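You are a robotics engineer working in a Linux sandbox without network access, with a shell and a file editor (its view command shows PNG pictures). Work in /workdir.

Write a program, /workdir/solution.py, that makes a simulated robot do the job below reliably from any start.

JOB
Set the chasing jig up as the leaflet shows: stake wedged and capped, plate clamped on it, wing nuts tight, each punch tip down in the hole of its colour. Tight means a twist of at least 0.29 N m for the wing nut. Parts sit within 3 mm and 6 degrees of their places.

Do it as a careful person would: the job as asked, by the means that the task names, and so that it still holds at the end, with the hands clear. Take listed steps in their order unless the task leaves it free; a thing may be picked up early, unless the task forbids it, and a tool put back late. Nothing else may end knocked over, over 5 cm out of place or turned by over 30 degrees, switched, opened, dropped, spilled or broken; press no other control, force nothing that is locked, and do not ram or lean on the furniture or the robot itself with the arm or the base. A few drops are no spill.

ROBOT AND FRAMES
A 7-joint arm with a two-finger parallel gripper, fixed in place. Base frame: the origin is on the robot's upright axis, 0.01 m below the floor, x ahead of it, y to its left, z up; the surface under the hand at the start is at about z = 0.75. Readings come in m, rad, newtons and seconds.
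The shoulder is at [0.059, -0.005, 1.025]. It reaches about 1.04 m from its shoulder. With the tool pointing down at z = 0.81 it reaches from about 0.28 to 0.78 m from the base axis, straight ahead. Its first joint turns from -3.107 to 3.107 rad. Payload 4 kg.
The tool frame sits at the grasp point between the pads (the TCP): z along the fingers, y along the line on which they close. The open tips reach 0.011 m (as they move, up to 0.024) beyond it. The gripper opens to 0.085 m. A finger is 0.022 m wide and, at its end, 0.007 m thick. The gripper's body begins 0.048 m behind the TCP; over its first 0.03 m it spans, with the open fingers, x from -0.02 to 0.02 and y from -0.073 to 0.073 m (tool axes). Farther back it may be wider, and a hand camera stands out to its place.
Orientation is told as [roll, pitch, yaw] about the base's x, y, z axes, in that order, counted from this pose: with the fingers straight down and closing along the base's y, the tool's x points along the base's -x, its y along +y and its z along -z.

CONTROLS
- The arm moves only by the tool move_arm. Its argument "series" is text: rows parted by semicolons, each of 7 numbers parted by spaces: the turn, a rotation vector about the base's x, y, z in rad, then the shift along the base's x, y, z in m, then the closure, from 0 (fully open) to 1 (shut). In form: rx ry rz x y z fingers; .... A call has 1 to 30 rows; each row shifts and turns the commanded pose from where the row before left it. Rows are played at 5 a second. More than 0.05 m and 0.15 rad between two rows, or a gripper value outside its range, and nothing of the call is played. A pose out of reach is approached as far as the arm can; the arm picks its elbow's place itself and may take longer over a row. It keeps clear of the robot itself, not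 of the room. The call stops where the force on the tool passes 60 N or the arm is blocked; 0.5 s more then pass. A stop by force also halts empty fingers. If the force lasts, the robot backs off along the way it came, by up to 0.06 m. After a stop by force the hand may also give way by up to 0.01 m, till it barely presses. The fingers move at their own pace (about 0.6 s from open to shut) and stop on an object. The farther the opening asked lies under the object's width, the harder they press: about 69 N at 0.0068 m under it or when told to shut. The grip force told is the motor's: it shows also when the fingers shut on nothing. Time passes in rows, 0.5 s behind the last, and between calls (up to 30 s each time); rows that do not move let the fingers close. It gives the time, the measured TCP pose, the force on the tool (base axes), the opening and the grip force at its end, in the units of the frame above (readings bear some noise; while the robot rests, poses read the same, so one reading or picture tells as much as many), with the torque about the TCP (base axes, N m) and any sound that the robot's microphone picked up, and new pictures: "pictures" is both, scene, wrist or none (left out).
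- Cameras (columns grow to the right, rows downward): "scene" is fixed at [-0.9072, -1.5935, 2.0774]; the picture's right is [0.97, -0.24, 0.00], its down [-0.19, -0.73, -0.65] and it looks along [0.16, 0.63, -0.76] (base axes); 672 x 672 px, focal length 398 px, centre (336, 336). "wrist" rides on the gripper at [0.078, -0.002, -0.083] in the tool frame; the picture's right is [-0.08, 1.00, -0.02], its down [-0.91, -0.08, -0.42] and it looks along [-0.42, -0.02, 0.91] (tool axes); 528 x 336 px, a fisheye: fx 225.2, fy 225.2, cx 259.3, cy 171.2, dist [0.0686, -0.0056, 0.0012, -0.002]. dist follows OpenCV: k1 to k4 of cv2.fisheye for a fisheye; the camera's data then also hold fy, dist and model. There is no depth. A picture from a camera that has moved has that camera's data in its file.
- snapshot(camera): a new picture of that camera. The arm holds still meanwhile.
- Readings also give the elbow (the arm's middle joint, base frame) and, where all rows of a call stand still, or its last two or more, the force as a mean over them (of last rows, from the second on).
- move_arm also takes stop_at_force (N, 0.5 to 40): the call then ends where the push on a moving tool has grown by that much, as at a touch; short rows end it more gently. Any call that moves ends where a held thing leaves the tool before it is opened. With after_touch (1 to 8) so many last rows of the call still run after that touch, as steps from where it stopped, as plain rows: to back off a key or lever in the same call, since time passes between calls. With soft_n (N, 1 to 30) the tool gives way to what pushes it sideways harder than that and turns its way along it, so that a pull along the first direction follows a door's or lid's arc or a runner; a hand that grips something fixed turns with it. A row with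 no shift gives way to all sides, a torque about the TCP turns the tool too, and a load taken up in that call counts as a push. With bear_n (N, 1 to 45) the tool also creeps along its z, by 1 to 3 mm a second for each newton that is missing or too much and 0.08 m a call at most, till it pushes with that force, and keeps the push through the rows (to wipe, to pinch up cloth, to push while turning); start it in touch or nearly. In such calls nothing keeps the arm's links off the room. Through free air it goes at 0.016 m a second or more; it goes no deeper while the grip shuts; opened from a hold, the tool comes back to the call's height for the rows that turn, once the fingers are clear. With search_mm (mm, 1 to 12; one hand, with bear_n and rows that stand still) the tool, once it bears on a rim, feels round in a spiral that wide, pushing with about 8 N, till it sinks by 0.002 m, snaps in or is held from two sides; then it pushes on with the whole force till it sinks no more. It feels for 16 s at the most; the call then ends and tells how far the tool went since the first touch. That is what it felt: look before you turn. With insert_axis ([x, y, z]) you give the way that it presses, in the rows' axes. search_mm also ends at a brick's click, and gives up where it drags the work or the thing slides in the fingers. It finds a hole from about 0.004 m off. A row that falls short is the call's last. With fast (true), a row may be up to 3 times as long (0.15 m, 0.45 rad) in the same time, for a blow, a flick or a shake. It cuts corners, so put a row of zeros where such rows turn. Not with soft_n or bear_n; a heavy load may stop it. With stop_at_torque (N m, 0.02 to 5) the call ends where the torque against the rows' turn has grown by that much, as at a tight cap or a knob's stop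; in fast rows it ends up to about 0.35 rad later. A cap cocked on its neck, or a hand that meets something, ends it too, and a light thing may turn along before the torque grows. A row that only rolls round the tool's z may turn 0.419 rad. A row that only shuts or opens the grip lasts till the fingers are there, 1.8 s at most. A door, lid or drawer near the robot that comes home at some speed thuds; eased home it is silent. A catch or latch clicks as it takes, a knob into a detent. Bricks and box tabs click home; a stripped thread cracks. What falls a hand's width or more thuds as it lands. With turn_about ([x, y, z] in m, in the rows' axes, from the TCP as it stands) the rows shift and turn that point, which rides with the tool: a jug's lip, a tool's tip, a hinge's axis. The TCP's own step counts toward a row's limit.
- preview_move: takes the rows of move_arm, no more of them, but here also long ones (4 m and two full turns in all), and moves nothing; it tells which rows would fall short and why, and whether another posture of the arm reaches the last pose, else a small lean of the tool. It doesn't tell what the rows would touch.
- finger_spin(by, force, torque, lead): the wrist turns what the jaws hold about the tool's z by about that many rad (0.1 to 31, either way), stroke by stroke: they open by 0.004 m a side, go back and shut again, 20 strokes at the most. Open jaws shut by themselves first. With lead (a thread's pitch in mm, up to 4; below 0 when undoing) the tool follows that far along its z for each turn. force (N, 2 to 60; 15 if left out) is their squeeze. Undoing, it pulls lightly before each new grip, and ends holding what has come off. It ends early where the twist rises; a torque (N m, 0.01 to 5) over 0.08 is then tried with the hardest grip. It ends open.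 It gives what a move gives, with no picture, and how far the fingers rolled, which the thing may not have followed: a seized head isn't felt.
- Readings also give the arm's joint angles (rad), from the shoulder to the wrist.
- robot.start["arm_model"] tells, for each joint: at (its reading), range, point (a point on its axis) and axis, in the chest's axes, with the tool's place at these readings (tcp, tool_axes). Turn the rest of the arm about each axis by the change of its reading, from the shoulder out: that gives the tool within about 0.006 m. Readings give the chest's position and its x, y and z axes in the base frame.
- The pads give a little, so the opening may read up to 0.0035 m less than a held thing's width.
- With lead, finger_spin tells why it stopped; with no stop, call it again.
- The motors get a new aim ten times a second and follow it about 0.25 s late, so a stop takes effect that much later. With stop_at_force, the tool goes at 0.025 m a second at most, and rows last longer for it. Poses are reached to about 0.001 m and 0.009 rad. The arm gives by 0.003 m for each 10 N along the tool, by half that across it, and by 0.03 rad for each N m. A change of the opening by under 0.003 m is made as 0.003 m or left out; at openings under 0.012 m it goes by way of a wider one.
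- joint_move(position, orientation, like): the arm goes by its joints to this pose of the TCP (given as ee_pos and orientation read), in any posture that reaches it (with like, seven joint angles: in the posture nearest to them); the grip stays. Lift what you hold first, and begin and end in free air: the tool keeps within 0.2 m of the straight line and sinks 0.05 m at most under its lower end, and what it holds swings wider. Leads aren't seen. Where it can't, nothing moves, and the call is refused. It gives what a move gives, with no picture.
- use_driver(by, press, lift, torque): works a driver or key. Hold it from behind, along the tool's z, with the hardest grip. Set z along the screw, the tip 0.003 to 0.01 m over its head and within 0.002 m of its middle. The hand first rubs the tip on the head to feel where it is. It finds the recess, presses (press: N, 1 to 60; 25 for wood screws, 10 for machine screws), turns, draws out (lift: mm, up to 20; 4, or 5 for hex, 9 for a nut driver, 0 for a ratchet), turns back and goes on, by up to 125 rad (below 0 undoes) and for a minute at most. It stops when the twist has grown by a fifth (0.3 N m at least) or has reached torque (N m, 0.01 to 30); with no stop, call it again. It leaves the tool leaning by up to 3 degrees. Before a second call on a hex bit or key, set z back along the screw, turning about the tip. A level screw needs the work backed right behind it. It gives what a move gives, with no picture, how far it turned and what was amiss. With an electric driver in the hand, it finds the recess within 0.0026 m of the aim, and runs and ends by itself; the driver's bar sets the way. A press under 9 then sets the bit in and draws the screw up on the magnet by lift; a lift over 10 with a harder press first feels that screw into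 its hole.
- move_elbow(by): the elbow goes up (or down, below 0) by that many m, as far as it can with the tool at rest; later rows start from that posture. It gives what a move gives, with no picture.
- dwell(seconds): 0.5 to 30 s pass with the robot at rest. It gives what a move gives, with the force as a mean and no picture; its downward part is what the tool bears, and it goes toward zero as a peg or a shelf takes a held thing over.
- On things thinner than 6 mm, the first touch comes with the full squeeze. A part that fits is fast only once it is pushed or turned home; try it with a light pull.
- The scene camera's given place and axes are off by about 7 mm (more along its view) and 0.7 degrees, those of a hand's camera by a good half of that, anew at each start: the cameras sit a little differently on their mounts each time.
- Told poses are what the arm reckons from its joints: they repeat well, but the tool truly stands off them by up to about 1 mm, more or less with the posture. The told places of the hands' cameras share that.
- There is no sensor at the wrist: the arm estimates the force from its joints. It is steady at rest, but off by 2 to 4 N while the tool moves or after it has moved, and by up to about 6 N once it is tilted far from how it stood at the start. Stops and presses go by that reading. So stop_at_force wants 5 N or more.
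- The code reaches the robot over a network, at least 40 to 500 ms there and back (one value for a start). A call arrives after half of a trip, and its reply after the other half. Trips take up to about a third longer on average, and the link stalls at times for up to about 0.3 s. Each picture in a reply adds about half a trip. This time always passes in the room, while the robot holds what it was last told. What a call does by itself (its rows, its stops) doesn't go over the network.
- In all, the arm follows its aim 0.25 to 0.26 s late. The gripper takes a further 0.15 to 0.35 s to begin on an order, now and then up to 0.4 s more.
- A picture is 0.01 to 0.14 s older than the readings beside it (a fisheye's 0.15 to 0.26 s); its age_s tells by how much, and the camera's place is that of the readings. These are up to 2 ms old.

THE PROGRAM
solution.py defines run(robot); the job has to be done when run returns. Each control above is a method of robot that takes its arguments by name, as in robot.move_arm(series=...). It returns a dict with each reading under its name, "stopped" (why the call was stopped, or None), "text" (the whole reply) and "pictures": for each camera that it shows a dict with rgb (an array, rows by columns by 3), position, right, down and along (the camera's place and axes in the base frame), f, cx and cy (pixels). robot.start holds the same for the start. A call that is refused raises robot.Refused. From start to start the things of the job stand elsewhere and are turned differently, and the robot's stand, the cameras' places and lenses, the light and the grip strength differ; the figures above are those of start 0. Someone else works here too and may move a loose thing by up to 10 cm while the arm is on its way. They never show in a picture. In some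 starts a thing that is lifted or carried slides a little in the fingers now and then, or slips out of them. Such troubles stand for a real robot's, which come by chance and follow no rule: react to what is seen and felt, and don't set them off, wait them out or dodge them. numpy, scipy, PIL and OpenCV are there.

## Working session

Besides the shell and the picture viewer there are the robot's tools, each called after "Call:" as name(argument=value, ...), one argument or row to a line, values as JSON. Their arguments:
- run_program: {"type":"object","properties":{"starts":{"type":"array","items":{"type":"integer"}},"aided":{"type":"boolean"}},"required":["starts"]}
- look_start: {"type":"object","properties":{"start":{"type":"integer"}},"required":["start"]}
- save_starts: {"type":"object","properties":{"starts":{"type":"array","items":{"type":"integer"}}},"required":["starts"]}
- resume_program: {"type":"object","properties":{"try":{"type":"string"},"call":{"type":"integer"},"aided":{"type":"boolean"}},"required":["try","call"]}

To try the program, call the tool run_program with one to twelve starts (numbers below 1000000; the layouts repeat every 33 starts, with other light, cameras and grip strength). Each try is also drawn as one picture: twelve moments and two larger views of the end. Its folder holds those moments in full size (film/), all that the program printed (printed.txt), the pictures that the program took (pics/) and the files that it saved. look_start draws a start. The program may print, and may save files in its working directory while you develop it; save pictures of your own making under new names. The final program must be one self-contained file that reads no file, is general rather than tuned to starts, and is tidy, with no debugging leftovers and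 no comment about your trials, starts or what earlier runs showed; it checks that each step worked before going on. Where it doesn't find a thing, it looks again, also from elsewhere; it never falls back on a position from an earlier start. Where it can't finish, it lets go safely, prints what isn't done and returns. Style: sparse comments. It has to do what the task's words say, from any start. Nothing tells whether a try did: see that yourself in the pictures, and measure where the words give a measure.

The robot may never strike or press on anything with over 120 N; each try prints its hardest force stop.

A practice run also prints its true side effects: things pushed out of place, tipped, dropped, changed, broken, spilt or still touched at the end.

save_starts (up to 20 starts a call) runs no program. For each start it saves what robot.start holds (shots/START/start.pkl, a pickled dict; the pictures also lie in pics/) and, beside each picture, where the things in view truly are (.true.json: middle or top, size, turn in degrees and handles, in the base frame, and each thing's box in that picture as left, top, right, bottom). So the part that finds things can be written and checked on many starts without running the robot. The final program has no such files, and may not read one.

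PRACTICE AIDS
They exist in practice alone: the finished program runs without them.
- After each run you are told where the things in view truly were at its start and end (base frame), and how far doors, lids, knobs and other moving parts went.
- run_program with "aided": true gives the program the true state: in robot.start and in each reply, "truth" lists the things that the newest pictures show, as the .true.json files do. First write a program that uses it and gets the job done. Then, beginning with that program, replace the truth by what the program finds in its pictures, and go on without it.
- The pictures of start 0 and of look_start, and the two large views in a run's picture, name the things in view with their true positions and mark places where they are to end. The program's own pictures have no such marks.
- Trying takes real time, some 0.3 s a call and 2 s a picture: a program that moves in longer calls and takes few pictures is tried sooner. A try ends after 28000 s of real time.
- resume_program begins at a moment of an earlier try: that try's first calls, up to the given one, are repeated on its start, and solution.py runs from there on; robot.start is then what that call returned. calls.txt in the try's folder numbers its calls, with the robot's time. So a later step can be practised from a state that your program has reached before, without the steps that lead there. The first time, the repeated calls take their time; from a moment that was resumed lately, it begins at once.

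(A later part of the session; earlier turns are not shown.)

```bash
cd /workdir && cat src/j_job.py src/f_bench.py
```

```text
# ---------------------------------------------------------------- the job

STAKE_SEAT, WEDGE_SEAT, CAP_SEAT, PLATE_SEAT, PUNCH_SEAT = 32, -19, 96, 112.5, BOARD_TOP
DOG_TOP, HUB = POST_TOP + 9.8, 14.8
TIGHT = 0.6
TRIES = 10


class Job(Handler):
    def seat(self, x, y, z, frame=np.eye(4)):
        return self.bench.jig @ frame @ pose(np.array([x, y, z]) * JIG.mm)

    def nearest(self, things, kind, T):
        things = [thing for thing in things if thing.kind is kind]
        if not things:
            self.survey()
            raise Trouble(f"no {kind.name} was found")
        return min(things, key=lambda thing: norm(thing.middle - T[:3, 3]))

    def fetch(self, thing, goals, way=-EZ):
        """Takes a thing in a grasp that suits one of the goals, and gives that goal."""
        for _ in range(4):
            self.inspect(thing)
            grasp, target, final = self.plan(thing, goals, way)
            self.take(thing, grasp)
            if final:
                return target
            self.set_down(target)
        raise Trouble(f"the {thing.kind.name} could not be taken the right way")

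    def confirm(self, thing, goal):
        """Checks that a thing sits in its place, with further looks if the first leaves doubt."""
        bench, view = self.bench, self.arm.look()
        for _ in range(3):
            score, seen = refined(thing.kind, [goal], [view], unhidden(bench.others(thing)))
            log('confirm', thing.kind.name, round(score, 2), ((seen.T - goal)[:3, 3] / MM).round(1), terr(Thing(thing.kind, goal)))  #D
            draw(view, [Thing(thing.kind, goal)])  #D
            if score > 0.45 and norm((seen.T - goal)[:3, 3]) < 0.003:
                thing.T = goal
                return bench.file(thing, bench.placed)
            self.shunned.append(view.tool)
            view = self.look_at(apply(goal, thing.kind.middle), (0.19, 0.24), lambda ray: 8 * (ray[2] + 0.75) ** 2, thing)
        raise Trouble(f"the {thing.kind.name} is not in its place")

    def fit_part(self, kind, goals, depth):
        self.fit_thing(self.nearest(self.bench.loose, kind, goals[0]), goals, depth)

    def fit_thing(self, thing, goals, depth):
        goal = self.fetch(thing, goals)
        self.insert(goal, -EZ, depth * JIG.mm)
        self.let_go()
        self.confirm(thing, goal)

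    def push(self, thing, options, past, force):
        """Pushes a thing with the side of the shut fingers; an option is a cost, the point to end at, and the way."""
        arm, moves = self.arm, []
        for (cost, end, way), yaw, tilt in itertools.product(options, (0, np.pi), np.arange(-10, 41, 10) * DEG):
            R = rot(EZ * bearing(way)) @ rot(-EY * tilt) @ hand(yaw)
            T = pose(end - R @ [0.011 * np.sign(R[:, 0] @ way), 0, tip_reach(0)], R)
            cost += abs(tilt - (10 * DEG if thing.kind is WEDGE else 0)) * 3 + self.dislike(T)
            moves.append((cost, [(shifted(T, way * by), 0, 1) for by in (0.004, -0.026)], (T, way)))
        _, move = self.terrain(thing).cheapest(moves)
        if not move:
            raise Trouble(f"there is no room to push the {thing.kind.name}")
        T, way = move
        arm.jaws(0)
        self.travel(shifted(T, -way * 0.026), T)
        arm.settle(shifted(T, -way * 0.025))
        left = arm.press(T, way, force, past, 0.002)
        log('pushed', thing.kind.name, round(left / MM, 1), arm.force, 'lean', round(lean(T) / DEG))  #D
        arm.move(-way * 0.015)
        arm.move(EZ * 0.04)
        arm.jaws(0.06)
        return left

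    def stake(self):
        self.fit_part(STAKE, spun(self.seat(0, 0, STAKE_SEAT), (0, np.pi)), BLOCK_TOP - STAKE_SEAT)

    def feed_wedge(self):
        goal, way = self.seat(-34, 0, SLOT_FLOOR + 1), self.bench.jig[:3, 0]
        wedge = self.nearest(self.bench.loose, WEDGE, goal)
        self.fetch(wedge, [goal], way)
        self.insert(goal, unit(way - 0.035 * EZ), 66 * JIG.mm)
        self.let_go()
        self.bench.file(wedge, self.bench.placed)

    def drive_wedge(self):
        goal = self.seat(WEDGE_SEAT, 0, SLOT_FLOOR)
        wedge = self.nearest(self.bench.placed, WEDGE, goal)
        if self.push(wedge, [(0, apply(goal, np.array([-60.5, 0, 9]) * JIG.mm), goal[:3, 0])], 0.012, 9) > 0.004:
            raise Trouble("the wedge did not go home")
        self.confirm(wedge, goal)

    def cap(self):
        self.fit_part(CAP, spun(self.seat(0, 0, CAP_SEAT), ALL_ROUND), 9)

    def lay_plate(self):
        goals = spun(self.seat(0, 0, PLATE_SEAT), ALL_ROUND)
        plate = self.nearest(self.bench.loose, PLATE, goals[0])
        goal = self.fetch(plate, goals)
        self.carry(shifted(goal, EZ * 0.05), goal)
        keep_case(self, self.arm.look())  #D
        log('plate', terr(Thing(PLATE, self.arm.tool @ self.held.hold)), self.arm.gap, self.arm.tool[:3, 2])  #D
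        self.check_grip()
        left = self.arm.press(self.held.tool_for(goal), -EZ, 6, 0.0)
        log('plate down', round(left / MM, 1), self.arm.force)  #D
        if left > 0.012:
            raise Trouble("the plate did not come down on the cap")
        self.let_go()
        self.bench.file(plate, self.bench.placed)

    def centre_plate(self):
        bench, goal = self.bench, self.seat(0, 0, PLATE_SEAT)
        plate = self.nearest(bench.placed, PLATE, goal)
        for tolerance in np.array([1.2, 1.4, 1.6, 2, 2.4]) * MM:
            self.arm.jaws(OPEN)
            view = self.look_down(goal[:3, 3], (0.22, 0.26))
            score, seen = refined(PLATE, [shifted(goal, by) for by in (ORIGIN, *lifted(circle(0.006, n=6), 0))],
                                  [view], unhidden(bench.others(plate)))
            off, plate.T = (seen.T - goal)[:3, 3], seen.T
            log('plate at', round(score, 2), (off / MM).round(1), terr(seen))  #D
            if score < 0.5:
                break
            if norm(off) < tolerance:
                return
            self.push(plate, [(20 * (1 + unit(off) @ way), goal[:3, 3] + (EZ * 11 - way * 79.2) * JIG.mm, way) for way in ANY], 0, 8)
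        raise Trouble("the plate is not centred")

    def dog(self, post):
        self.fit_part(DOG, [self.seat(STUD, 0, POST_TOP, post)], STUD_TOP - POST_TOP)

    def nut_on_stud(self, nut, view, post):
        """Sees how a nut on its stud is turned, and gives its height above the dog."""
        seat, keep = self.seat(STUD, 0, DOG_TOP, post), unhidden(self.bench.others(nut))
        poses = [Fit(NUT.shape, [view], lambda x: seat @ flat(x[:3], x[3]), [0, 0, height, yaw],
                     [0.0002, 0.0002, 0.004, 0.2], (6, 4, 3, 2), keep).T for height in (0, 0.004, 0.008) for yaw in ALL_ROUND[:12]]
        score, T = max(((agreement(NUT.shape, T, [view], keep)[0], T) for T in poses), key=lambda pair: pair[0])
        log('on stud', round(score, 2), ((T - seat)[:3, 3] / MM).round(1), terr(Thing(NUT, T)))  #D
        draw(view, [Thing(NUT, T)])  #D
        if score < 0.35:
            raise Trouble("the wing nut is not seen on its stud")
        nut.T = T
        return (T - seat)[2, 3]

    def start_nut(self, post):
        goals = spun(self.seat(STUD, 0, STUD_TOP - 4, post), ALL_ROUND)
        nut = self.nearest(self.bench.loose, NUT, goals[0])
        self.fetch(nut, goals)
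        self.insert(min(goals, key=lambda T: abs(posture(self.held.tool_for(T))[6] - 1.5)), -EZ, 4 * JIG.mm)
        self.arm.twist(-np.pi, bear_n=4, stop_at_torque=0.5)
        self.let_go()
        self.nut_on_stud(nut, self.arm.look(), post)
        self.bench.file(nut, self.bench.placed)

    def tighten_nut(self, post):
        """Turns a nut by its hub in half turns; once it bites, the pads' edges drive the wings."""
        arm, wide = self.arm, 39 * NUT.mm + 0.012
        spot = self.seat(STUD, 0, DOG_TOP + 3, post)[:3, 3] + EZ * tip_reach(HUB * NUT.mm)
        nut = self.nearest(self.bench.placed, NUT, pose(spot))
        first = (yaw_of(nut.T) - bearing(spot)) % np.pi
        T = pose(spot, hand(bearing(spot) + np.pi / 2 + first))
        arm.jaws(wide)
        self.travel(shifted(T, EZ * 0.03), T)
        height = self.nut_on_stud(nut, arm.look(), post)
        if abs(nut.T[:3, 0] @ T[:3, 0]) > 0.2 or not arm.line(T, stop_at_force=9):
            raise Trouble("the fingers did not get round the wing nut")
        for stroke in [first] + [np.pi] * 20:
            arm.settle(pose(spot, hand(bearing(-arm.tool[:3, 0]))))
            arm.jaws(0.004)
            free = arm.twist(-stroke, stop_at_torque=0.4)
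            log('stroke', round(stroke, 1), free, arm.reply['torque'][2], round(arm.gap / MM, 1), arm.joints[[0, 6]])  #D
            if not free or arm.reply["torque"][2] > 0.3:
                break
            arm.jaws(wide)
            arm.twist(np.pi)
        twists = [0, 0]
        while min(twists[-2:]) < TIGHT and len(twists) < 20:
            arm.twist(-3 * DEG)
            twists.append(arm.reply["torque"][2])
        log('twists', twists)  #D
        arm.jaws(wide)
        arm.move(EZ * 0.03)
        if self.nut_on_stud(nut, arm.look(), post) > 0.002 or min(twists[-2:]) < TIGHT:
            raise Trouble("the wing nut is not tight")

    def punch(self, hole):
        goals = spun(self.seat(*HOLES[hole], PUNCH_SEAT), ALL_ROUND)
        punch = self.nearest([thing for thing in self.bench.loose if thing.hole == hole], PUNCH, goals[0])
        self.fit_thing(punch, goals, RACK_TOP - PUNCH_SEAT)

    def steps(self):
        steps = [("find the jig", self.find_jig), ("find the parts", self.survey), ("set the stake", self.stake),
                 ("feed the wedge", self.feed_wedge), ("drive the wedge", self.drive_wedge), ("cap the stake", self.cap),
                 ("lay the plate", self.lay_plate), ("centre the plate", self.centre_plate)]
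        steps += [(f"set dog {i}", functools.partial(self.dog, post)) for i, post in enumerate(POSTS, 1)]
        for i, post in enumerate(POSTS, 1):
            steps += [(f"start wing nut {i}", functools.partial(self.start_nut, post)),
                      (f"tighten wing nut {i}", functools.partial(self.tighten_nut, post))]
        return steps + [(f"rack punch {i + 1}", functools.partial(self.punch, i)) for i in range(len(HOLES))]

    def attempt(self, step):
        """Does a step, and after a trouble puts things straight and does it again."""
        trouble, self.shunned = None, []
        for _ in range(TRIES):
            try:
                if self.held:
                    self.put_back()
                if isinstance(trouble, Gone):
                    self.find_again(trouble.thing)
                return step()
            except Trouble as error:
                trouble = error
                log('TROUBLE', error)  #D
        raise trouble

    def withdraw(self):
        """Sets down whatever is held, and lifts the hand clear."""
        arm = self.arm
        if self.held:
            with contextlib.suppress(Trouble):
                self.put_back()
        if self.held:
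            arm.move(-EZ * (arm.tool[2, 3] - self.bench.z), stop_at_force=6)
            self.let_go()
        arm.line(above(arm.aim, arm.aim[2, 3] + 0.14))


def run(robot):
    robot = Spy(robot)  #D
    job = Job(robot)
    steps = job.steps()
    steps = dev_begin(job, steps)  #D
    try:
        while steps:
            dev_step(job, steps)  #D
            job.attempt(steps[0][1])
            del steps[0]
        print("The chasing jig is set up.")
    except Exception as trouble:
        log(traceback.format_exc(-2))  #D
        print(f"Stopped because {trouble}. Not done: {', '.join(name for name, _ in steps)}.")
    job.withdraw()
    dev_end(job)  #D


# ---------------------------------------------------------------- the bench

WALL, EASEL = 1.0, 0.34
SLOTS = (-64.5, -21.5, 21.5, 64.5)


def opened(mask, radius):
    return cv2.morphologyEx(mask.astype(np.uint8), cv2.MORPH_OPEN, disc(int(radius / CELL))) > 0


def colour_at(points, views, keep):
    """The chroma of the more strongly coloured of the looks that the views had at some points."""
    colours = []
    for view in views:
        uv = view.project(points)
        seen = keep(points, view.eye) & (sample(view.clear, uv) > 0.99)
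        if seen.mean() > 0.5:
            colours.append(np.median(chroma(sample(view.rgb, uv[seen])), axis=0) - view.optics.green)
    return np.median(sorted(colours, key=norm)[len(colours) // 2:], axis=0) if colours else np.zeros(2)


def band_colour(punch, views, keep):
    points = apply(punch.T, np.outer([68, 71, 74], EZ) * PUNCH.mm)
    return colour_at(points, [view for view in views if abs(unit(view.eye - points[2]) @ punch.T[:3, 2]) < 0.92], keep)


def rating(thing, views, keep):
    """From about 0.7 up, the views show the thing there."""
    support, contrast, colour = agreement(thing.kind.shape, thing.T, views, keep)
    if thing.kind is PUNCH:
        return support + np.clip(norm(band_colour(thing, views, keep)) - 0.35, -0.3, 0.3)
    warmth = colour[0] - colour[1]
    off_colour = {STAKE: warmth - 0.25, DOG: warmth - 0.2, CAP: 0.4 - warmth}.get(thing.kind, 0)
    return support + contrast / 2 - np.clip(3 * off_colour, 0, 0.6)


def refined(kind, poses, views, keep):
    """The rating of the thing that fits best near one of some guessed poses, and that thing."""
    things = [Thing(kind, settle(kind, T, views, keep)) for T in poses]
    return max(((rating(thing, views, keep), thing) for thing in things), key=lambda pair: pair[0])


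def has_room(thing, others):
    """Whether a thing could be there without sharing its place with another."""
    points = apply(thing.T, thing.kind.shape.points * 0.8 + thing.kind.middle * 0.2)
    return not any(other.kind.shape.contains(apply(inv(other.T), points)).mean() > 0.03 for other in others)


class Bench:
    """What is known of the table: the jig with the parts on it, loose things, and the heights of all else."""

    def __init__(self, jig, views):
        self.jig, self.z = jig, jig[2, 3]
        self.grid = level_grid(jig[:3, 3], 0.85, CELL)
        self.placed, self.loose = [Thing(JIG, jig)], []
        rings = [apply(jig, lifted(circle(10.5, x, y, 8), RACK_TOP) * JIG.mm) for x, y in HOLES]
        self.ring_colours = unit(np.array([colour_at(ring, views, unhidden(self.placed)) for ring in rings]))
        self.chart(views)

    def others(self, thing=None):
        return [other for other in self.placed + self.loose if other is not thing]

    def file(self, thing, among):
        """Lists a thing among the placed or the loose ones."""
        for things in (self.placed, self.loose):
            things[:] = [other for other in things if other is not thing]
        among.append(thing)

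    def cells(self, points):
        return (points[..., :2] - self.grid[0, 0, :2]) / CELL

    def at(self, image, points):
        i, j = np.clip(np.round(self.cells(points)).astype(int), 0, len(image) - 1).T
        return image[i, j]

    def chart(self, views):
        """Maps the table top. Beyond it stands a wall, what is broad slopes like the leaflet, and the rest is low."""
        odd, weight = top_view(views, self.grid, solids_of(self.others()), lambda view, uv: sample(view.oddness, uv)[..., None])
        covered = cv2.dilate(self.relief(self.others()), disc(4)) > self.z
        odd = np.where(weight > 0.004, odd[..., 0], 4) * ~covered
        labels, _ = ndimage.label(opened(odd < 1.1, 0.016) | covered)
        top = np.argwhere(labels == self.at(labels, self.jig[:3, 3]))
        corners = cv2.boxPoints(cv2.minAreaRect(top.astype(np.float32)))
        self.table, aisle = np.zeros((2, *odd.shape), np.uint8)
        fill(self.table, corners, 1)
        fill(aisle, np.vstack([corners, corners - self.jig[:2, 0] / CELL]), 1)
        odd *= self.table
        beyond = (ndimage.distance_transform_edt(aisle == 0) * CELL > 0.07) & (norm(self.grid[..., :2]) > 0.6)
        broad, back = opened(odd > 1.1, 0.05), apply(inv(self.jig), self.grid)[..., 0]
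        easel = np.clip(0.1 + 1.5 * (back - back[broad & (back > 0.17)].min(initial=1)), 0.1, EASEL)
        self.bulky = opened(odd > 2.5, 0.02) | broad | beyond
        self.clutter = np.float32(self.z + np.select([beyond, broad, opened(odd > 2.5, 0.012)], [WALL, easel, 0.05]))

    def relief(self, things):
        heights = np.zeros(self.grid.shape[:2], np.float32)
        for solid in sorted(solids_of(things), key=lambda solid: solid[:, 2].max()):
            fill(heights, self.cells(solid), solid[:, 2].max())
        return heights

    def hole_for(self, punch, views):
        """The number of the hole whose ring has the colour of a punch's band; None where no band shows."""
        colour = band_colour(punch, views, unhidden(self.others(punch)))
        return np.argmax(self.ring_colours @ colour) if norm(colour) > 0.45 else None

    def find(self, kind, views, centre, half, area, count, known):
        """Ratings and things of a kind that may lie in an area near a point."""
        return [refined(kind, [T], best_views(views, apply(T, kind.middle)), unhidden(known))
                for T in guesses(kind, views, centre, half, known, functools.partial(self.at, area), count)]

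    def locate(self, thing, views, reach):
        """Looks for a thing on every level patch near its last place; gives whether it was found."""
        known, found = self.others(thing), []
        relief, near = np.maximum(self.relief(known), self.z), norm(self.grid[..., :2] - thing.middle[:2]) < reach
        for z in np.unique(relief[near]):
            area = (relief == z) & near
            if (opened(relief == z, 0.014) & near).any():
                found += [(score + 0.2 * (z > self.z + MM), seen)
                          for score, seen in self.find(thing.kind, views, np.r_[thing.middle[:2], z], reach, area, 3, known)]
        for score, seen in sorted(found, key=lambda pair: -pair[0]):
            log('locate', thing.kind.name, reach, round(score, 2), describe(seen), round((seen.middle[2] - self.z) / MM), terr(seen))  #D
            if score < 0.72:
                break
            if has_room(seen, known):
                thing.T = seen.T
                return True
        return False

    def take_stock(self, views):
        """Finds the things that are still on the table, the large ones first."""
        self.loose, left = [], {kind: kind.count - sum(thing.kind is kind for thing in self.placed) for kind in KINDS}
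        for group in ((PLATE, STAND, KEEPER), (CAP, STAKE), (WEDGE, DOG, NUT), (PUNCH,)):
            self.chart(views)
            area = cv2.dilate(self.table, np.ones((121, 121))) if PLATE in group else self.table
            area = (area > 0) & (self.relief(self.others()) < self.z) & ~(self.bulky & (NUT in group or PUNCH in group))
            found = [pair for kind in group if left[kind] > 0
                     for pair in self.find(kind, views, self.jig[:3, 3], 0.7, area, left[kind] + 4, self.others())]
            for score, thing in sorted(found, key=lambda pair: -pair[0]):
                if score > 0.6 and left[thing.kind] > 0 and has_room(thing, self.others()):
                    left[thing.kind] -= 1
                    self.loose.append(thing)
                    thing.score = score  #D
                    if thing.kind is STAND:
                        self.loose += [Thing(PUNCH, thing.T @ pose(np.array([x, 0, 6]) * STAND.mm)) for x in SLOTS]
            for punch in (thing for thing in self.loose if thing.kind is PUNCH and thing.hole is None):
                punch.hole = self.hole_for(punch, best_views(views, punch.middle, 8))
                left[PUNCH] -= punch.hole is not None
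        self.chart(views)
```

```bash
cd /workdir && cat /tmp/a.py; cat dev/hooks.py dev/st.py dev/show.py dev/rep.py dev/tr.sh dev/d.sh
```

```text
exec(open('/workdir/dev/st.py').read())
ims=[];L=[]
for r,n in (('30_5',279),('30_5',287),('30_5',299),('30_49',300)):
    v=loadview(rundir(r)+'/v%04d.pkl'%n)
    ims.append(overlay(v,[],1,gain=1.2)); L.append(n)
sheet(ims,2,labels=L)
for r in ('30_5','30_49'):
    j=job_at(r,6); j.shunned=[]
    p=[t for t in j.bench.loose if t.kind is PLATE][0]; goals=spun(j.seat(0,0,PLATE_SEAT),ALL_ROUND)
    g,T,f=j.plan(p,goals,-EZ); j.held=Held(p,g.hold,.004,g.tool); j.arm.aim=shifted(g.tool,EZ*.015); j.arm.gap=.004
    H=j.held.tool_for(shifted(T,EZ*.05)); ter=j.terrain(p)
    print(g.tool[:3,3],g.tool[:3,2],H[:3,3],H[:3,2],j.route(H,[j.held.tool_for(T)],ter)[0] is not None)
    pts=[finger_points(4),ter.body,apply(g.hold,PLATE.hull)]
    for h in (.2,.26,.32,.38):
        A,B=above(j.arm.aim,j.bench.z+h),above(H,j.bench.z+h); a,b=posture(A,j.arm.aim),posture(B,H)
        print(h,A[2,3]-j.bench.z,B[2,3]-j.bench.z,a.round(1),b.round(1),[[int(1000*max(ter.depth(apply(tool_at(q),P),1) for P in pts)) for q in np.linspace(a,b,10)]])

# ---- dev hooks
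import pickle, time
np.set_printoptions(precision=4,suppress=True,linewidth=200)
_log=open('log.txt','w'); _calls=[0]; _truth=[None]
def log(*a): print('[%d]'%_calls[0],*a,file=_log,flush=True)
class Spy:
    def __init__(s,r): s._r=r; s.start=r.start; s.Refused=r.Refused; s._f=open('trace.txt','w'); _truth[0]=r.start.get('truth')
    def __getattr__(s,n):
        f=getattr(s._r,n)
        def g(**k):
            _calls[0]+=1
            try: d=f(**k)
            except s.Refused as e:
                print(_calls[0],n,'REFUSED',e,file=s._f,flush=True); raise
            if d.get('truth'): _truth[0]=d['truth']
            o={a:b for a,b in k.items() if a!='series'}
            if 'series' in k:
                r=np.array([[float(x) for x in row.split()] for row in k['series'].split(';')]); o['n']=len(r); o['d']=(r[:,3:6].sum(0)*1000).round(1).tolist(); o['g']=round(float(85*(1-r[-1,6])),1)
            skip=('text','truth','pictures','chest position','chest axes','elbow','wrist','scene','time')
            print(_calls[0],n,o,'->',' '.join(f'{a[:12]}={b}' for a,b in d.items() if a not in skip and b is not None),file=s._f,flush=True)
            return d
        return g
_look=Arm.look
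def _saved_look(self):
    v=_look(self); v.n=_calls[0]
    w=dict(self.reply['pictures']['wrist']); w['png']=cv2.imencode('.png',w.pop('rgb'))[1]
    pickle.dump(dict(w=w,tool=v.tool,gap=v.gap,mount=v.optics.mount.copy(),green=v.optics.green,truth=self.reply.get('truth')),open('v%04d.pkl'%_calls[0],'wb'))
    return v
Arm.look=_saved_look
def truth(name): return [t for t in _truth[0] or [] if name in t['name']]
def tr(name,near=None):
    L=truth(name)
    if near is not None and L: L=[min(L,key=lambda t:norm(np.array(t['centre'])-near))]
    return [(t['centre'],t['yaw'],t['tilt'],t['foot_top_z']) for t in L]
TN={'keeper':'keeper','stake':'steel','wedge':'wedge','cap':'cap','plate':'plate','dog':'dog','wing nut':'nut','punch stand':'stand','punch':'banded'}
def terr(t):
    L=[x for x in _truth[0] or [] if TN[t.kind.name] in x['name']]
    if not L: return ''
    x=min(L,key=lambda x:norm(x['centre']-t.middle)); y=yaw_of(t.T) if abs(t.T[2,2])>.7 else bearing(t.T[:3,2])
    return '| err %s yaw %.1f tilt %s %s'%(((t.middle-x['centre'])*1000).round(1),wrap(y-x['yaw']*DEG,np.pi/2)/DEG,x['tilt'],x['name'][:3] if t.kind is PUNCH else '')
def describe(t): return 'rest %d/%d'%(round(np.arccos(np.clip(t.T[2,2],-1,1))/DEG),0 if upright(t.T) else round(np.arctan2(t.T[2,1],-t.T[2,0])/DEG))
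def draw(view,things):
    pickle.dump((JIG.mm/MM,[(t.kind.name,t.T) for t in things]),open('d%04d.pkl'%view.n,'wb'))
import zlib,base64,traceback
def save_state(job,i):
    b=job.bench; th=lambda L:[(t.kind.name,{k:v for k,v in vars(t).items() if k!='kind'}) for t in L]
    d=dict(i=i,s=JIG.mm/MM,optics=vars(job.arm.optics),closure=job.arm.closure,job={k:v for k,v in vars(job).items() if k not in('arm','bench','views','held')},
        bench={k:v for k,v in vars(b).items() if k not in('grid','placed','loose')},placed=th(b.placed),loose=th(b.loose),
        views=[({k:x for k,x in vars(v).items() if k in('told','tool','gap','focal','centre','lens','n')},cv2.imencode('.jpg',v.rgb.astype(np.uint8))[1]) for v in job.views])
    open('state_%02d_%d.bin'%(i,_calls[0]),'wb').write(base64.b64encode(zlib.compress(pickle.dumps(d))))
def load_state(job,text):
    d=pickle.loads(zlib.decompress(base64.b64decode(text))); K={k.name:k for k in KINDS}
    for k in KINDS: k.resize(d['s'])
    def th(L):
        out=[Thing(K[n],v['T']) for n,v in L]
        for t,(n,v) in zip(out,L): vars(t).update(v)
        return out
    vars(job.arm.optics).update(d['optics']); job.arm.closure=d['closure']; vars(job).update(d['job'])
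    job.bench=Bench.__new__(Bench); job.bench.grid=level_grid(d['bench']['jig'][:3,3],0.85,CELL); vars(job.bench).update(d['bench']); job.bench.placed=th(d['placed']); job.bench.loose=th(d['loose']); job.views=[]
    for a,j in d['views']:
        v=View.__new__(View); vars(v).update(a); v.rgb=cv2.imdecode(j,1).astype(np.float32); v.optics=job.arm.optics; job.views.append(v)
    if 'ring_colours' in d['job']:
        job.bench.ring_colours=unit(np.array(d['job']['ring_colours']))
        for t in job.bench.loose:
            if t.kind is PUNCH: t.hole=job.bench.hole_for(t,job.views)
    return d['i']
STATE=None

def keep_case(job,view):
    h=job.held
    pickle.dump(dict(s=JIG.mm/MM,kind=h.thing.kind.name,hold=h.hold,ref=getattr(h,'ref',None),n=view.n,others=[(t.kind.name,t.T) for t in job.bench.others(h.thing)]),open('c%04d.pkl'%view.n,'wb'))
LAST=99
def dev_begin(job,steps):
    return steps[:LAST][load_state(job,STATE) if STATE else 0:]
def dev_step(job,steps):
    i=[n for n,_ in job.steps()].index(steps[0][0])
    if i==1: log('jig',job.bench.jig[:3,3],yaw_of(job.bench.jig)/DEG,JIG.mm/MM)
    if i>1: save_state(job,i)
    log('=====',i,steps[0][0],'t',job.arm.reply['time'],'cpu',round(time.process_time()))
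def dev_end(job):
    log('===== end t',job.arm.reply['time'])
    if _truth[0] and hasattr(job,'bench'):
        with contextlib.suppress(Trouble):
            job.arm.jaws(OPEN); job.look_down(apply(job.bench.jig,[0,-.03,.1]),(.3,))
        for t in job.bench.placed[1:]: log('END',t.kind.name,terr(t))
exec(open('/workdir/dev/util.py').read())
import os,types
os.chdir('/tmp'); exec(open('/workdir/dev/hooks.py').read()); os.chdir('/workdir')
def log(*a): print(*a)
def job_at(start,i):
    r=rundir(start) if '_' in str(start) else sorted(glob.glob(f'/workdir/runs/*_start{start}'))[-1]
    j=Job.__new__(Job); j.arm=types.SimpleNamespace(optics=Optics(),gap=.06,joints=np.zeros(7)); j.held=None
    load_state(j,open(glob.glob(r+'/state_%02d_*'%i)[0]).read()); j.arm.aim=pose([.45,0,1.05],hand(np.pi)); j.dir=r; return j
# usage: show.py RUN cols zoom [view numbers...]
exec(open('/workdir/dev/util.py').read())
r=rundir(sys.argv[1]); fs=[f'{r}/v{int(n):04d}.pkl' for n in sys.argv[4:]] or sorted(glob.glob(r+'/v*.pkl'))
V=[loadview(f) for f in fs]; sheet([overlay(v,[],float(sys.argv[3])) for v in V],int(sys.argv[2]),labels=[v.n for v in V])
def rep(f,*pairs):
    f='/workdir/'+(f if '/' in f else 'src/'+f); s=open(f).read()
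    for a,b in zip(pairs[::2],pairs[1::2]):
        assert s.count(a)==1,(f,s.count(a),a)
        s=s.replace(a,b)
    open(f,'w').write(s)
def cut(f,a,b,new):
    """replace from the start of a up to the start of b (None: the end)"""
    f='/workdir/'+(f if '/' in f else 'src/'+f); s=open(f).read()
    assert s.count(a)==1,(f,s.count(a),a)
    i=s.index(a); j=s.index(b,i+1) if b else len(s)
    open(f,'w').write(s[:i]+new+s[j:])
#!/bin/bash
# tr.sh START sed-range
sed -n "$2" $(/workdir/dev/d.sh $1)/trace.txt | sed -E 's/orientation=[^]]*\] //; s/mean force=[^]]*\] //; s/the force on the tool changed.*got//; s/([0-9]\.[0-9]{4})[0-9]+/\1/g; s/finger_gap/gap/; s/ft_force/F/; s/joint angles/q/; s/grip_force/g/' | cut -c1-${3:-300}
#!/bin/bash
ls -d /workdir/runs/*_start$1 | sort -V | tail -1
```

```bash
cd /workdir && sed -i "s/('30_49',300)/('30_49',303)/" /tmp/a.py && python3 /tmp/a.py; cat src/c_pictures.py src/d_see.py
```

```text
plan plate 3.58
[0.6078 0.3536 0.777 ] [ 0.6489 -0.3622 -0.6691] [ 0.4481 -0.1351  0.9375] [-0.0106  0.9396 -0.342 ] False
0.2 0.19999999999999996 0.19999999999999996 [ 0.9  0.8 -0.   1.3  0.9  1.1 -0.3] [-1.   1.  -0.3  1.3 -0.6  1.8 -2.2] [[-124, -41, 16, 178, 147, 155, 94, 90, 53, -57]]
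0.26 0.26 0.26 [ 0.9  0.8 -0.   1.2  0.9  1.2 -0.2] [-1.   0.9 -0.3  1.3 -0.6  1.9 -2.3] [[-184, -94, -33, 112, 108, 87, 74, 46, -4, -117]]
0.32 0.32000000000000006 0.32000000000000006 [ 0.9  0.7 -0.   1.1  0.9  1.3 -0.1] [-1.   0.8 -0.4  1.3 -0.6  1.9 -2.5] [[-244, -148, -72, -40, 79, 74, 42, -19, -80, -177]]
0.38 0.3800000000000001 0.3800000000000001 [ 0.9  0.7 -0.   0.9  0.8  1.4  0. ] [-1.1  0.8 -0.6  1.2 -0.6  2.  -2.6] [[-304, -203, -116, -81, -2, 51, 7, -39, -136, -237]]
plan plate 4.54
[0.0834 0.4982 0.7777] [ 0.6513  0.3578 -0.6691] [0.4718 0.3019 0.9427] [-0.6925  0.6352 -0.342 ] False
0.2 0.20000000000000007 0.20000000000000007 [ 1.5  0.6 -0.7  1.9  1.3  1.4  2.3] [ 0.1  1.1 -0.2  1.1 -0.7  1.8  0.7] [[-121, 68, 71, -5, -12, -24, -17, -11, 31, -52]]
0.26 0.2600000000000001 0.2600000000000001 [ 1.5  0.5 -0.8  1.8  1.2  1.4  2.5] [ 0.1  1.  -0.2  1.  -0.8  1.9  0.6] [[-181, 43, 34, -33, -51, -67, -67, -68, -27, -112]]
0.32 0.31999999999999995 0.31999999999999995 [ 1.4  0.5 -0.9  1.7  1.2  1.5  2.6] [ 0.   1.  -0.4  1.  -0.7  1.9  0.5] [[-241, -31, 2, -49, -88, -69, -118, -90, -104, -172]]
0.38 0.38 0.38 [ 1.4  0.4 -0.9  1.6  1.1  1.6  2.8] [-0.   0.9 -0.5  0.9 -0.7  1.9  0.3] [[-301, -86, -13, -69, -121, -119, -152, -143, -155, -232]]


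# ---------------------------------------------------------------- pictures

def sample(image, uv):
    """Bilinear samples of an image at an array of pixel positions."""
    spots = uv.reshape(-1, 2).astype(np.float32)
    grid = np.vstack([spots, np.zeros((1024 - len(spots) % 1024, 2), np.float32)]).reshape(-1, 1024, 2)
    values = cv2.remap(image, grid, None, cv2.INTER_LINEAR)
    return values.reshape(-1, *image.shape[2:])[:len(spots)].reshape(uv.shape[:-1] + image.shape[2:])


def disc(radius):
    return cv2.getStructuringElement(cv2.MORPH_ELLIPSE, (2 * radius + 1,) * 2)


def chroma(rgb):
    """Log ratios red/green and blue/green."""
    logs = np.log(np.asarray(rgb, np.float32) + 4)
    return logs[..., ::2] - logs[..., 1:2]


def edge_field(rgb):
    """Per pixel, the direction of the edge as a doubled angle from the first axis; clear edges have length 1."""
    image = cv2.GaussianBlur(np.dstack([np.log(rgb[..., 1] + 4), 2 * chroma(rgb)]), (0, 0), 0.7)
    dx, dy = np.gradient(image, axis=(0, 1))
    tensor = np.dstack([(dy * dy - dx * dx).sum(2), (-2 * dx * dy).sum(2), (dx * dx + dy * dy).sum(2)])
    tensor = cv2.GaussianBlur(tensor, (0, 0), 0.7)
    return tensor[..., :2] / (tensor[..., 2:] + 0.003)


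class Optics:
    """What all views share: the correction (shift, turn) of the camera's told place, and the table top's chroma."""

    def __init__(self):
        self.mount, self.green = np.zeros(6), np.zeros(2)


class View:
    """A picture of the wrist camera."""

    def __init__(self, picture, tool, gap, optics):
        u, _, vt = np.linalg.svd(np.array([picture["right"], picture["down"], picture["along"]]).T)
        self.told = pose(picture["position"], u @ vt)
        self.tool, self.gap, self.optics = tool, gap, optics
        self.focal = np.array([picture["f"], picture["fy"]])
        self.centre = np.array([picture["cx"], picture["cy"]]) - 0.5
        self.lens = np.r_[np.asarray(picture["dist"])[::-1], 1.0]
        self.rgb = np.asarray(picture["rgb"], np.float32)

    def camera(self, mount=None):
        mount = self.optics.mount if mount is None else mount
        return self.told @ pose(mount[:3], rot(mount[3:6]))

    @property
    def eye(self):
        return self.camera()[:3, 3]

    def project(self, points, mount=None):
        q = apply(inv(self.camera(mount)), points)
        r = np.hypot(q[..., 0], q[..., 1]) + 1e-12
        angle = np.minimum(np.arctan2(r, q[..., 2]), 1.5)
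        return q[..., :2] * (angle * np.polyval(self.lens, angle ** 2) / r)[..., None] * self.focal + self.centre

    def rays(self, uv):
        m = (np.asarray(uv, float) - self.centre) / self.focal
        angle = radius = np.minimum(norm(m), 1.45)
        for _ in range(8):
            angle = radius / np.polyval(self.lens, angle ** 2)
        local = np.concatenate([unit(m) * np.sin(angle)[..., None], np.cos(angle)[..., None]], axis=-1)
        return local @ self.camera()[:3, :3].T

    def on_level(self, uv, z):
        rays, eye = self.rays(uv), self.eye
        return eye + rays * ((z - eye[2]) / np.minimum(rays[..., 2], -1e-3))[..., None]

    def cover(self, solids, grow=0):
        """Mask of the pixels that these convex solids cover."""
        mask = np.zeros(self.rgb.shape[:2], np.uint8)
        camera = self.camera()
        steps = np.linspace(0, 1, 8, endpoint=False)[:, None]
        for corners in solids:
            q = apply(inv(camera), corners)
            if q[:, 2].max() < 0.01:
                continue
            q[:, 2] = np.maximum(q[:, 2], 0.003)
            rim = q[cv2.convexHull((q[:, :2] / q[:, 2:]).astype(np.float32), returnPoints=False)[:, 0]]
            loop = rim[:, None] + steps * (np.roll(rim, -1, axis=0) - rim)[:, None]
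            uv = self.project(apply(camera, loop.reshape(-1, 3)))
            cv2.fillPoly(mask, [np.round(uv * 8).astype(np.int32)], 1, shift=3)
        if grow:
            mask = cv2.dilate(mask, disc(grow))
        return mask > 0

    def clear(self):
        rows, cols = np.indices(self.rgb.shape[:2])
        clear = np.hypot(cols - self.centre[0], rows - self.centre[1]) < 254
        clear[:2] = clear[-2:] = clear[:, :2] = clear[:, -2:] = False
        fingers = [apply(self.tool, s) for s in gripper_solids(self.gap)]
        return (clear & ~self.cover(fingers, 3 if self.optics.mount.any() else 16)).astype(np.float32)

    def edges(self):
        return edge_field(self.rgb)

    def table_colour(self):
        """The chroma of the greenest of the large even areas."""
        rgb = cv2.blur(self.rgb, (5, 5))
        colours = chroma(rgb[(self.clear > 0) & (rgb.max(axis=2) < 200)])[::7]
        colour = np.median(colours[colours[:, 0] < np.percentile(colours[:, 0], 12)], axis=0)
        for _ in range(5):
            colour = np.average(colours, axis=0, weights=(norm(colours - colour) < 0.07) + 1e-9)
        return colour

    def oddness(self):
        """How unlike the table top each pixel is; the top itself stays under about 1."""
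        rgb = cv2.GaussianBlur(self.rgb, (0, 0), 0.8)
        tint, light = norm(chroma(rgb) - self.optics.green), np.log(rgb[..., 1] + 4)
        plain = (tint < 0.07) * self.clear + np.float32(1e-4)
        usual = cv2.blur(light * plain, (41, 41)) / cv2.blur(plain, (41, 41))
        return np.minimum(np.hypot(tint / 0.08, (light - usual) / 0.4) + (rgb.min(axis=2) > 210), 4).astype(np.float32)

    def foreign(self, uv):
        return np.clip(sample(self.oddness, uv) - 0.75, 0, 1)

    def trace(self, shape, T, keep=None, mount=None):
        """A shape's visible edge points: their indices, which are outline, their pixels and directions."""
        eye = self.camera(mount)[:3, 3]
        index, outline = shape.visible(apply(np.linalg.inv(T), eye))
        points = apply(T, shape.points[index])
        uv = self.project(points, mount)
        along = unit(self.project(apply(T, shape.points[index] + shape.tangents[index] * 1e-4), mount) - uv)
        use = (sample(self.clear, uv) > 0.99) & (keep(points, eye) if keep else True)
        return index[use], outline[use], uv[use], along[use]

    def find_edges(self, uv, along, reach):
        """For model edge pixels: the picture's edge nearby, its normal and a weight."""
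        normal = along[:, ::-1] * [1, -1]
        offsets = np.arange(-reach - 1, reach + 1.01, 0.5)
        spots = uv[:, None] + offsets[:, None] * normal[:, None]
        profile = sum(sample(self.rgb, spots + k * along[:, None]) for k in (-1, 0, 1)) / 3
        slope = norm(ndimage.gaussian_filter1d(profile, 1.3, axis=1, order=1, mode="nearest")) * 2
        left, middle, right = slope[:, :-2], slope[:, 1:-1], slope[:, 2:]
        offsets = offsets[1:-1]
        merit = np.sqrt(middle) * ((middle >= left) & (middle > right)) * np.exp(-(offsets / reach) ** 2)
        best = np.arange(len(uv)), merit.argmax(axis=1)
        bend = np.minimum(left[best] - 2 * middle[best] + right[best], -1e-6)
        offset = offsets[best[1]] + np.clip(0.25 * (left[best] - right[best]) / bend, -0.5, 0.5)
        weight = np.clip((middle[best] - 2) / 8, 0, 1) * (merit[best] > 0)
        found = uv + offset[:, None] * normal
        return found, normal, weight * (sample(self.clear, found) > 0.99)


class Fit:
    """Robust least squares of a shape's edges against the edges in some views.

    `place(x)` gives the shape's pose for parameters x, and `spread` how far each is expected to lie
    from its first value. With `calibrate`, the last six parameters are the camera mount.
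    """

    def __init__(self, shape, views, place, first, spread, reaches, keep=None, calibrate=False):
        def errors(x):
            T, mount = place(x), x[-6:] if calibrate else None
            return np.concatenate([((view.project(apply(T, points), mount) - found) * normal).sum(1)
                                   for view, points, found, normal, _ in matches])

        first, spread = np.array(first, float), np.array(spread, float)
        self.x, self.quality = first, 0.0
        for reach in reaches:
            matches = []
            for view in views:
                index, _, uv, along = view.trace(shape, place(self.x), keep, self.x[-6:] if calibrate else None)
                if len(index) > 5:
                    matches.append((view, shape.points[index], *view.find_edges(uv, along, reach)))
            if not matches:
                break
            strength, misfit = np.concatenate([m[4] for m in matches]), errors(self.x)
            J = np.array([errors(self.x + d) - misfit for d in np.diag(spread * 1e-4)]).T * 1e4
            step = np.zeros(len(first))
            for tolerance in np.array([1.0, 0.5, 0.3, 0.25]) * reach:
                weight = strength / (1 + ((misfit + J @ step) / tolerance) ** 2) ** 2
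                H = J.T @ (J * weight[:, None]) + np.eye(len(first))
                step = -np.linalg.solve(H, J.T @ (weight * misfit) + (self.x - first) / spread)
            self.x = self.x + step * spread
            self.quality = np.mean((np.abs(misfit + J @ step) < 0.8) & (strength > 0.1))
        self.T = place(self.x)


def imprint(shape, T, view):
    """A copy of a shape whose edge points lie exactly where a view shows them."""
    index, _, uv, along = view.trace(shape, T)
    found, _, weight = view.find_edges(uv, along, 2.5)
    index, found, shape = index[weight > 0.3], found[weight > 0.3], copy.deepcopy(shape)
    distances = norm(apply(T, shape.points[index]) - view.eye)
    shape.points[index] = apply(inv(T), view.eye + view.rays(found) * distances[:, None])
    return shape


def agreement(shape, T, views, keep=None):
    """How well the views show a shape: edge support, contrast with the table top, and warmth of its colour."""
    support, weights, contrast, warmth = [], [], [], []
    for view in views:
        index, outline, uv, along = view.trace(shape, T, keep)
        angle = 2 * np.arctan2(along[:, 0], along[:, 1])
        support.extend((sample(view.edges, uv) * np.c_[np.cos(angle), np.sin(angle)]).sum(1))
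        weights.extend(np.where(outline, 1, 0.4))
        normal = along[:, ::-1] * [1, -1]
        bulge = view.project(apply(T, shape.points[index] + (shape.face1 + shape.face2)[index] * 1e-4)) - uv
        out = (2.5 * normal * np.sign((bulge * normal).sum(1))[:, None])[outline]
        contrast.extend(view.foreign(uv[outline] - out) - view.foreign(uv[outline] + 1.4 * out))
        warmth.extend(chroma(sample(view.rgb, uv[outline] - out)) - view.optics.green)
    if len(contrast) < 10:
        return 0.0, 0.0, np.zeros(2)
    return np.average(support, weights=weights), np.mean(contrast), np.median(warmth, axis=0)


# ---------------------------------------------------------------- finding things

CELL = 2 * MM


def level_grid(centre, half, cell):
    steps = np.arange(-round(half / cell), round(half / cell) + 1) * cell
    return centre + steps[:, None, None] * EX + steps[None, :, None] * EY


def peaks(score, size, floor):
    spots = np.argwhere((score == ndimage.maximum_filter(score, size)) & (score > floor))
    return spots[np.argsort(-score[tuple(spots.T)])]


def fill(image, corners, value):
    """Paints the hull of some (row, column) positions."""
    cv2.fillConvexPoly(image, cv2.convexHull(np.round(corners[:, 1::-1] * 16).astype(np.int32)), value, shift=4)


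def sized_pose(x):
    return flat(x[:3], x[3]) @ np.diag([x[4], x[4], x[4], 1])


def jig_guesses(view, table):
    """Jig poses (x, y, z, yaw, scale) that put the rack on four dark holes in a row."""
    grid = level_grid(np.r_[view.eye[:2], table + RACK_TOP * MM], 0.42, 1.5 * MM)
    uv = view.project(grid)
    light = np.log(cv2.GaussianBlur(sample(view.rgb, uv).max(axis=2), (0, 0), 1.2) + 10)
    around = [np.roll(light, step, (0, 1)) for step in np.round(circle(7, n=10)).astype(int)]
    score = (np.min(around, axis=0) - light) * (sample(view.clear, uv) > 0.99)
    holes = grid[tuple(peaks(score, 13, 0.25)[:25].T)]
    for a, b in itertools.permutations(holes, 2):
        scale = norm(b - a) / ((HOLES[3][0] - HOLES[0][0]) * MM)
        if 0.8 < scale < 1.3 and all(norm(holes - a - (b - a) * t).min() < 0.005 for t in (1 / 3, 2 / 3)):
            T = flat(a, bearing(b - a))
            yield np.r_[apply(T, -np.r_[HOLES[0], RACK_TOP] * MM * scale), yaw_of(T), scale]


def features(view, uv):
    return np.dstack([edge_field(sample(view.rgb, uv)), view.foreign(uv)])


def top_view(views, grid, solids, layers=features):
    """Layers on a level grid, blended from the views past some solids, and how well each cell was seen."""
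    total, weights = np.zeros(grid.shape, np.float32), np.zeros(grid.shape[:2], np.float32)
    for view in views:
        reach = 1.3 * (view.eye[2] - grid[0, 0, 2])
        rows = np.flatnonzero(np.abs(grid[:, 0, 0] - view.eye[0]) < reach)
        cols = np.flatnonzero(np.abs(grid[0, :, 1] - view.eye[1]) < reach)
        if min(len(rows), len(cols)) < 5:
            continue
        near = np.s_[rows[0]:rows[-1] + 1, cols[0]:cols[-1] + 1]
        uv, rays = view.project(grid[near]), view.eye - grid[near]
        weight = sample(view.clear * ~view.cover(solids, 1), uv) * (0.3 / norm(rays)) ** 4 * unit(rays)[..., 2] ** 6
        total[near] += weight[..., None] * layers(view, uv)
        weights[near] += weight
    return total / (weights[..., None] + 1e-3), weights


def template(kind, T, size):
    """What `top_view` would show of a thing near the origin."""
    index, _ = kind.shape.visible(apply(inv(T), 2 * EZ))
    spots = np.round(apply(T, kind.shape.points[index])[:, :2] / CELL).astype(int) + size
    angles = 2 * bearing(T[:3, :3] @ kind.shape.tangents[index].T)
    image = np.zeros((2 * size + 1, 2 * size + 1, 3), np.float32)
    np.add.at(image, tuple(spots.T), np.c_[np.cos(angles), np.sin(angles), 0 * angles] / len(index))
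    inside = np.zeros(image.shape[:2], np.uint8)
    for corners in kind.shape.corners:
        fill(inside, apply(T, corners) / CELL + size, 1)
    ring = cv2.dilate(inside, disc(3)) - inside
    image[..., 2] = (inside / inside.sum() - ring / ring.sum()) / 2
    return image


def guesses(kind, views, centre, half, known, allowed, count):
    """Likely poses of a thing that rests at the height of `centre`: for each way it can lie, a few spots and turns."""
    size = int(kind.radius / CELL) + 5
    grid, solids = level_grid(centre, half + size * CELL, CELL), solids_of(known, centre[2] + MM)
    for rest, period in kind.rests:
        index, _ = kind.shape.visible(apply(inv(rest), 2 * EZ))
        seen, _ = top_view(views, grid + EZ * np.median(apply(rest, kind.shape.points[index])[:, 2]), solids)
        yaws = np.linspace(0, period, int(period * min(size / 3, 10)) + 1, endpoint=False)
        patterns = [template(kind, flat(ORIGIN, yaw) @ rest, size) for yaw in yaws]
        spots = peaks(functools.reduce(np.maximum, (cv2.matchTemplate(seen, p, cv2.TM_CCORR) for p in patterns)), size, 0.28)
        for i, j in np.maximum(spots[allowed(grid[tuple(spots.T + size)])][:count] - 5, 0):
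            window = seen[i:i + 2 * size + 11, j:j + 2 * size + 11]
            scores = np.array([cv2.matchTemplate(window, p, cv2.TM_CCORR) for p in patterns])
            floor = 0.8 * scores.max()
            while scores.max() > floor:
                k, di, dj = np.unravel_index(scores.argmax(), scores.shape)
                scores[abs(wrap(yaws - yaws[k], period or 1)) < 35 * DEG] = 0
                yield flat(grid[i + di + size, j + dj + size], yaws[k]) @ rest


def settle(kind, T, views, keep, reaches=(5, 3, 2, 2)):
    """The best fitting pose near T for a thing that keeps its tilt and its height; a lying nut may roll."""
    middle, rolls = apply(T, kind.middle), kind is NUT and abs(T[2, 2]) < 0.1
    return Fit(kind.shape, views, lambda x: shifted(turned(T @ flat(ORIGIN, x[4]), EZ * x[3], middle), x[:3]),
               np.zeros(5), [0.005, 0.005, 0.0001, 0.2, 0.03 if rolls else 1e-6], reaches, keep).T


def best_views(views, point, count=3):
    clear = [view for view in views if sample(view.clear, view.project(point[None]))[0] > 0.99]
    return sorted(clear, key=lambda view: norm(view.eye - point))[:count]
```

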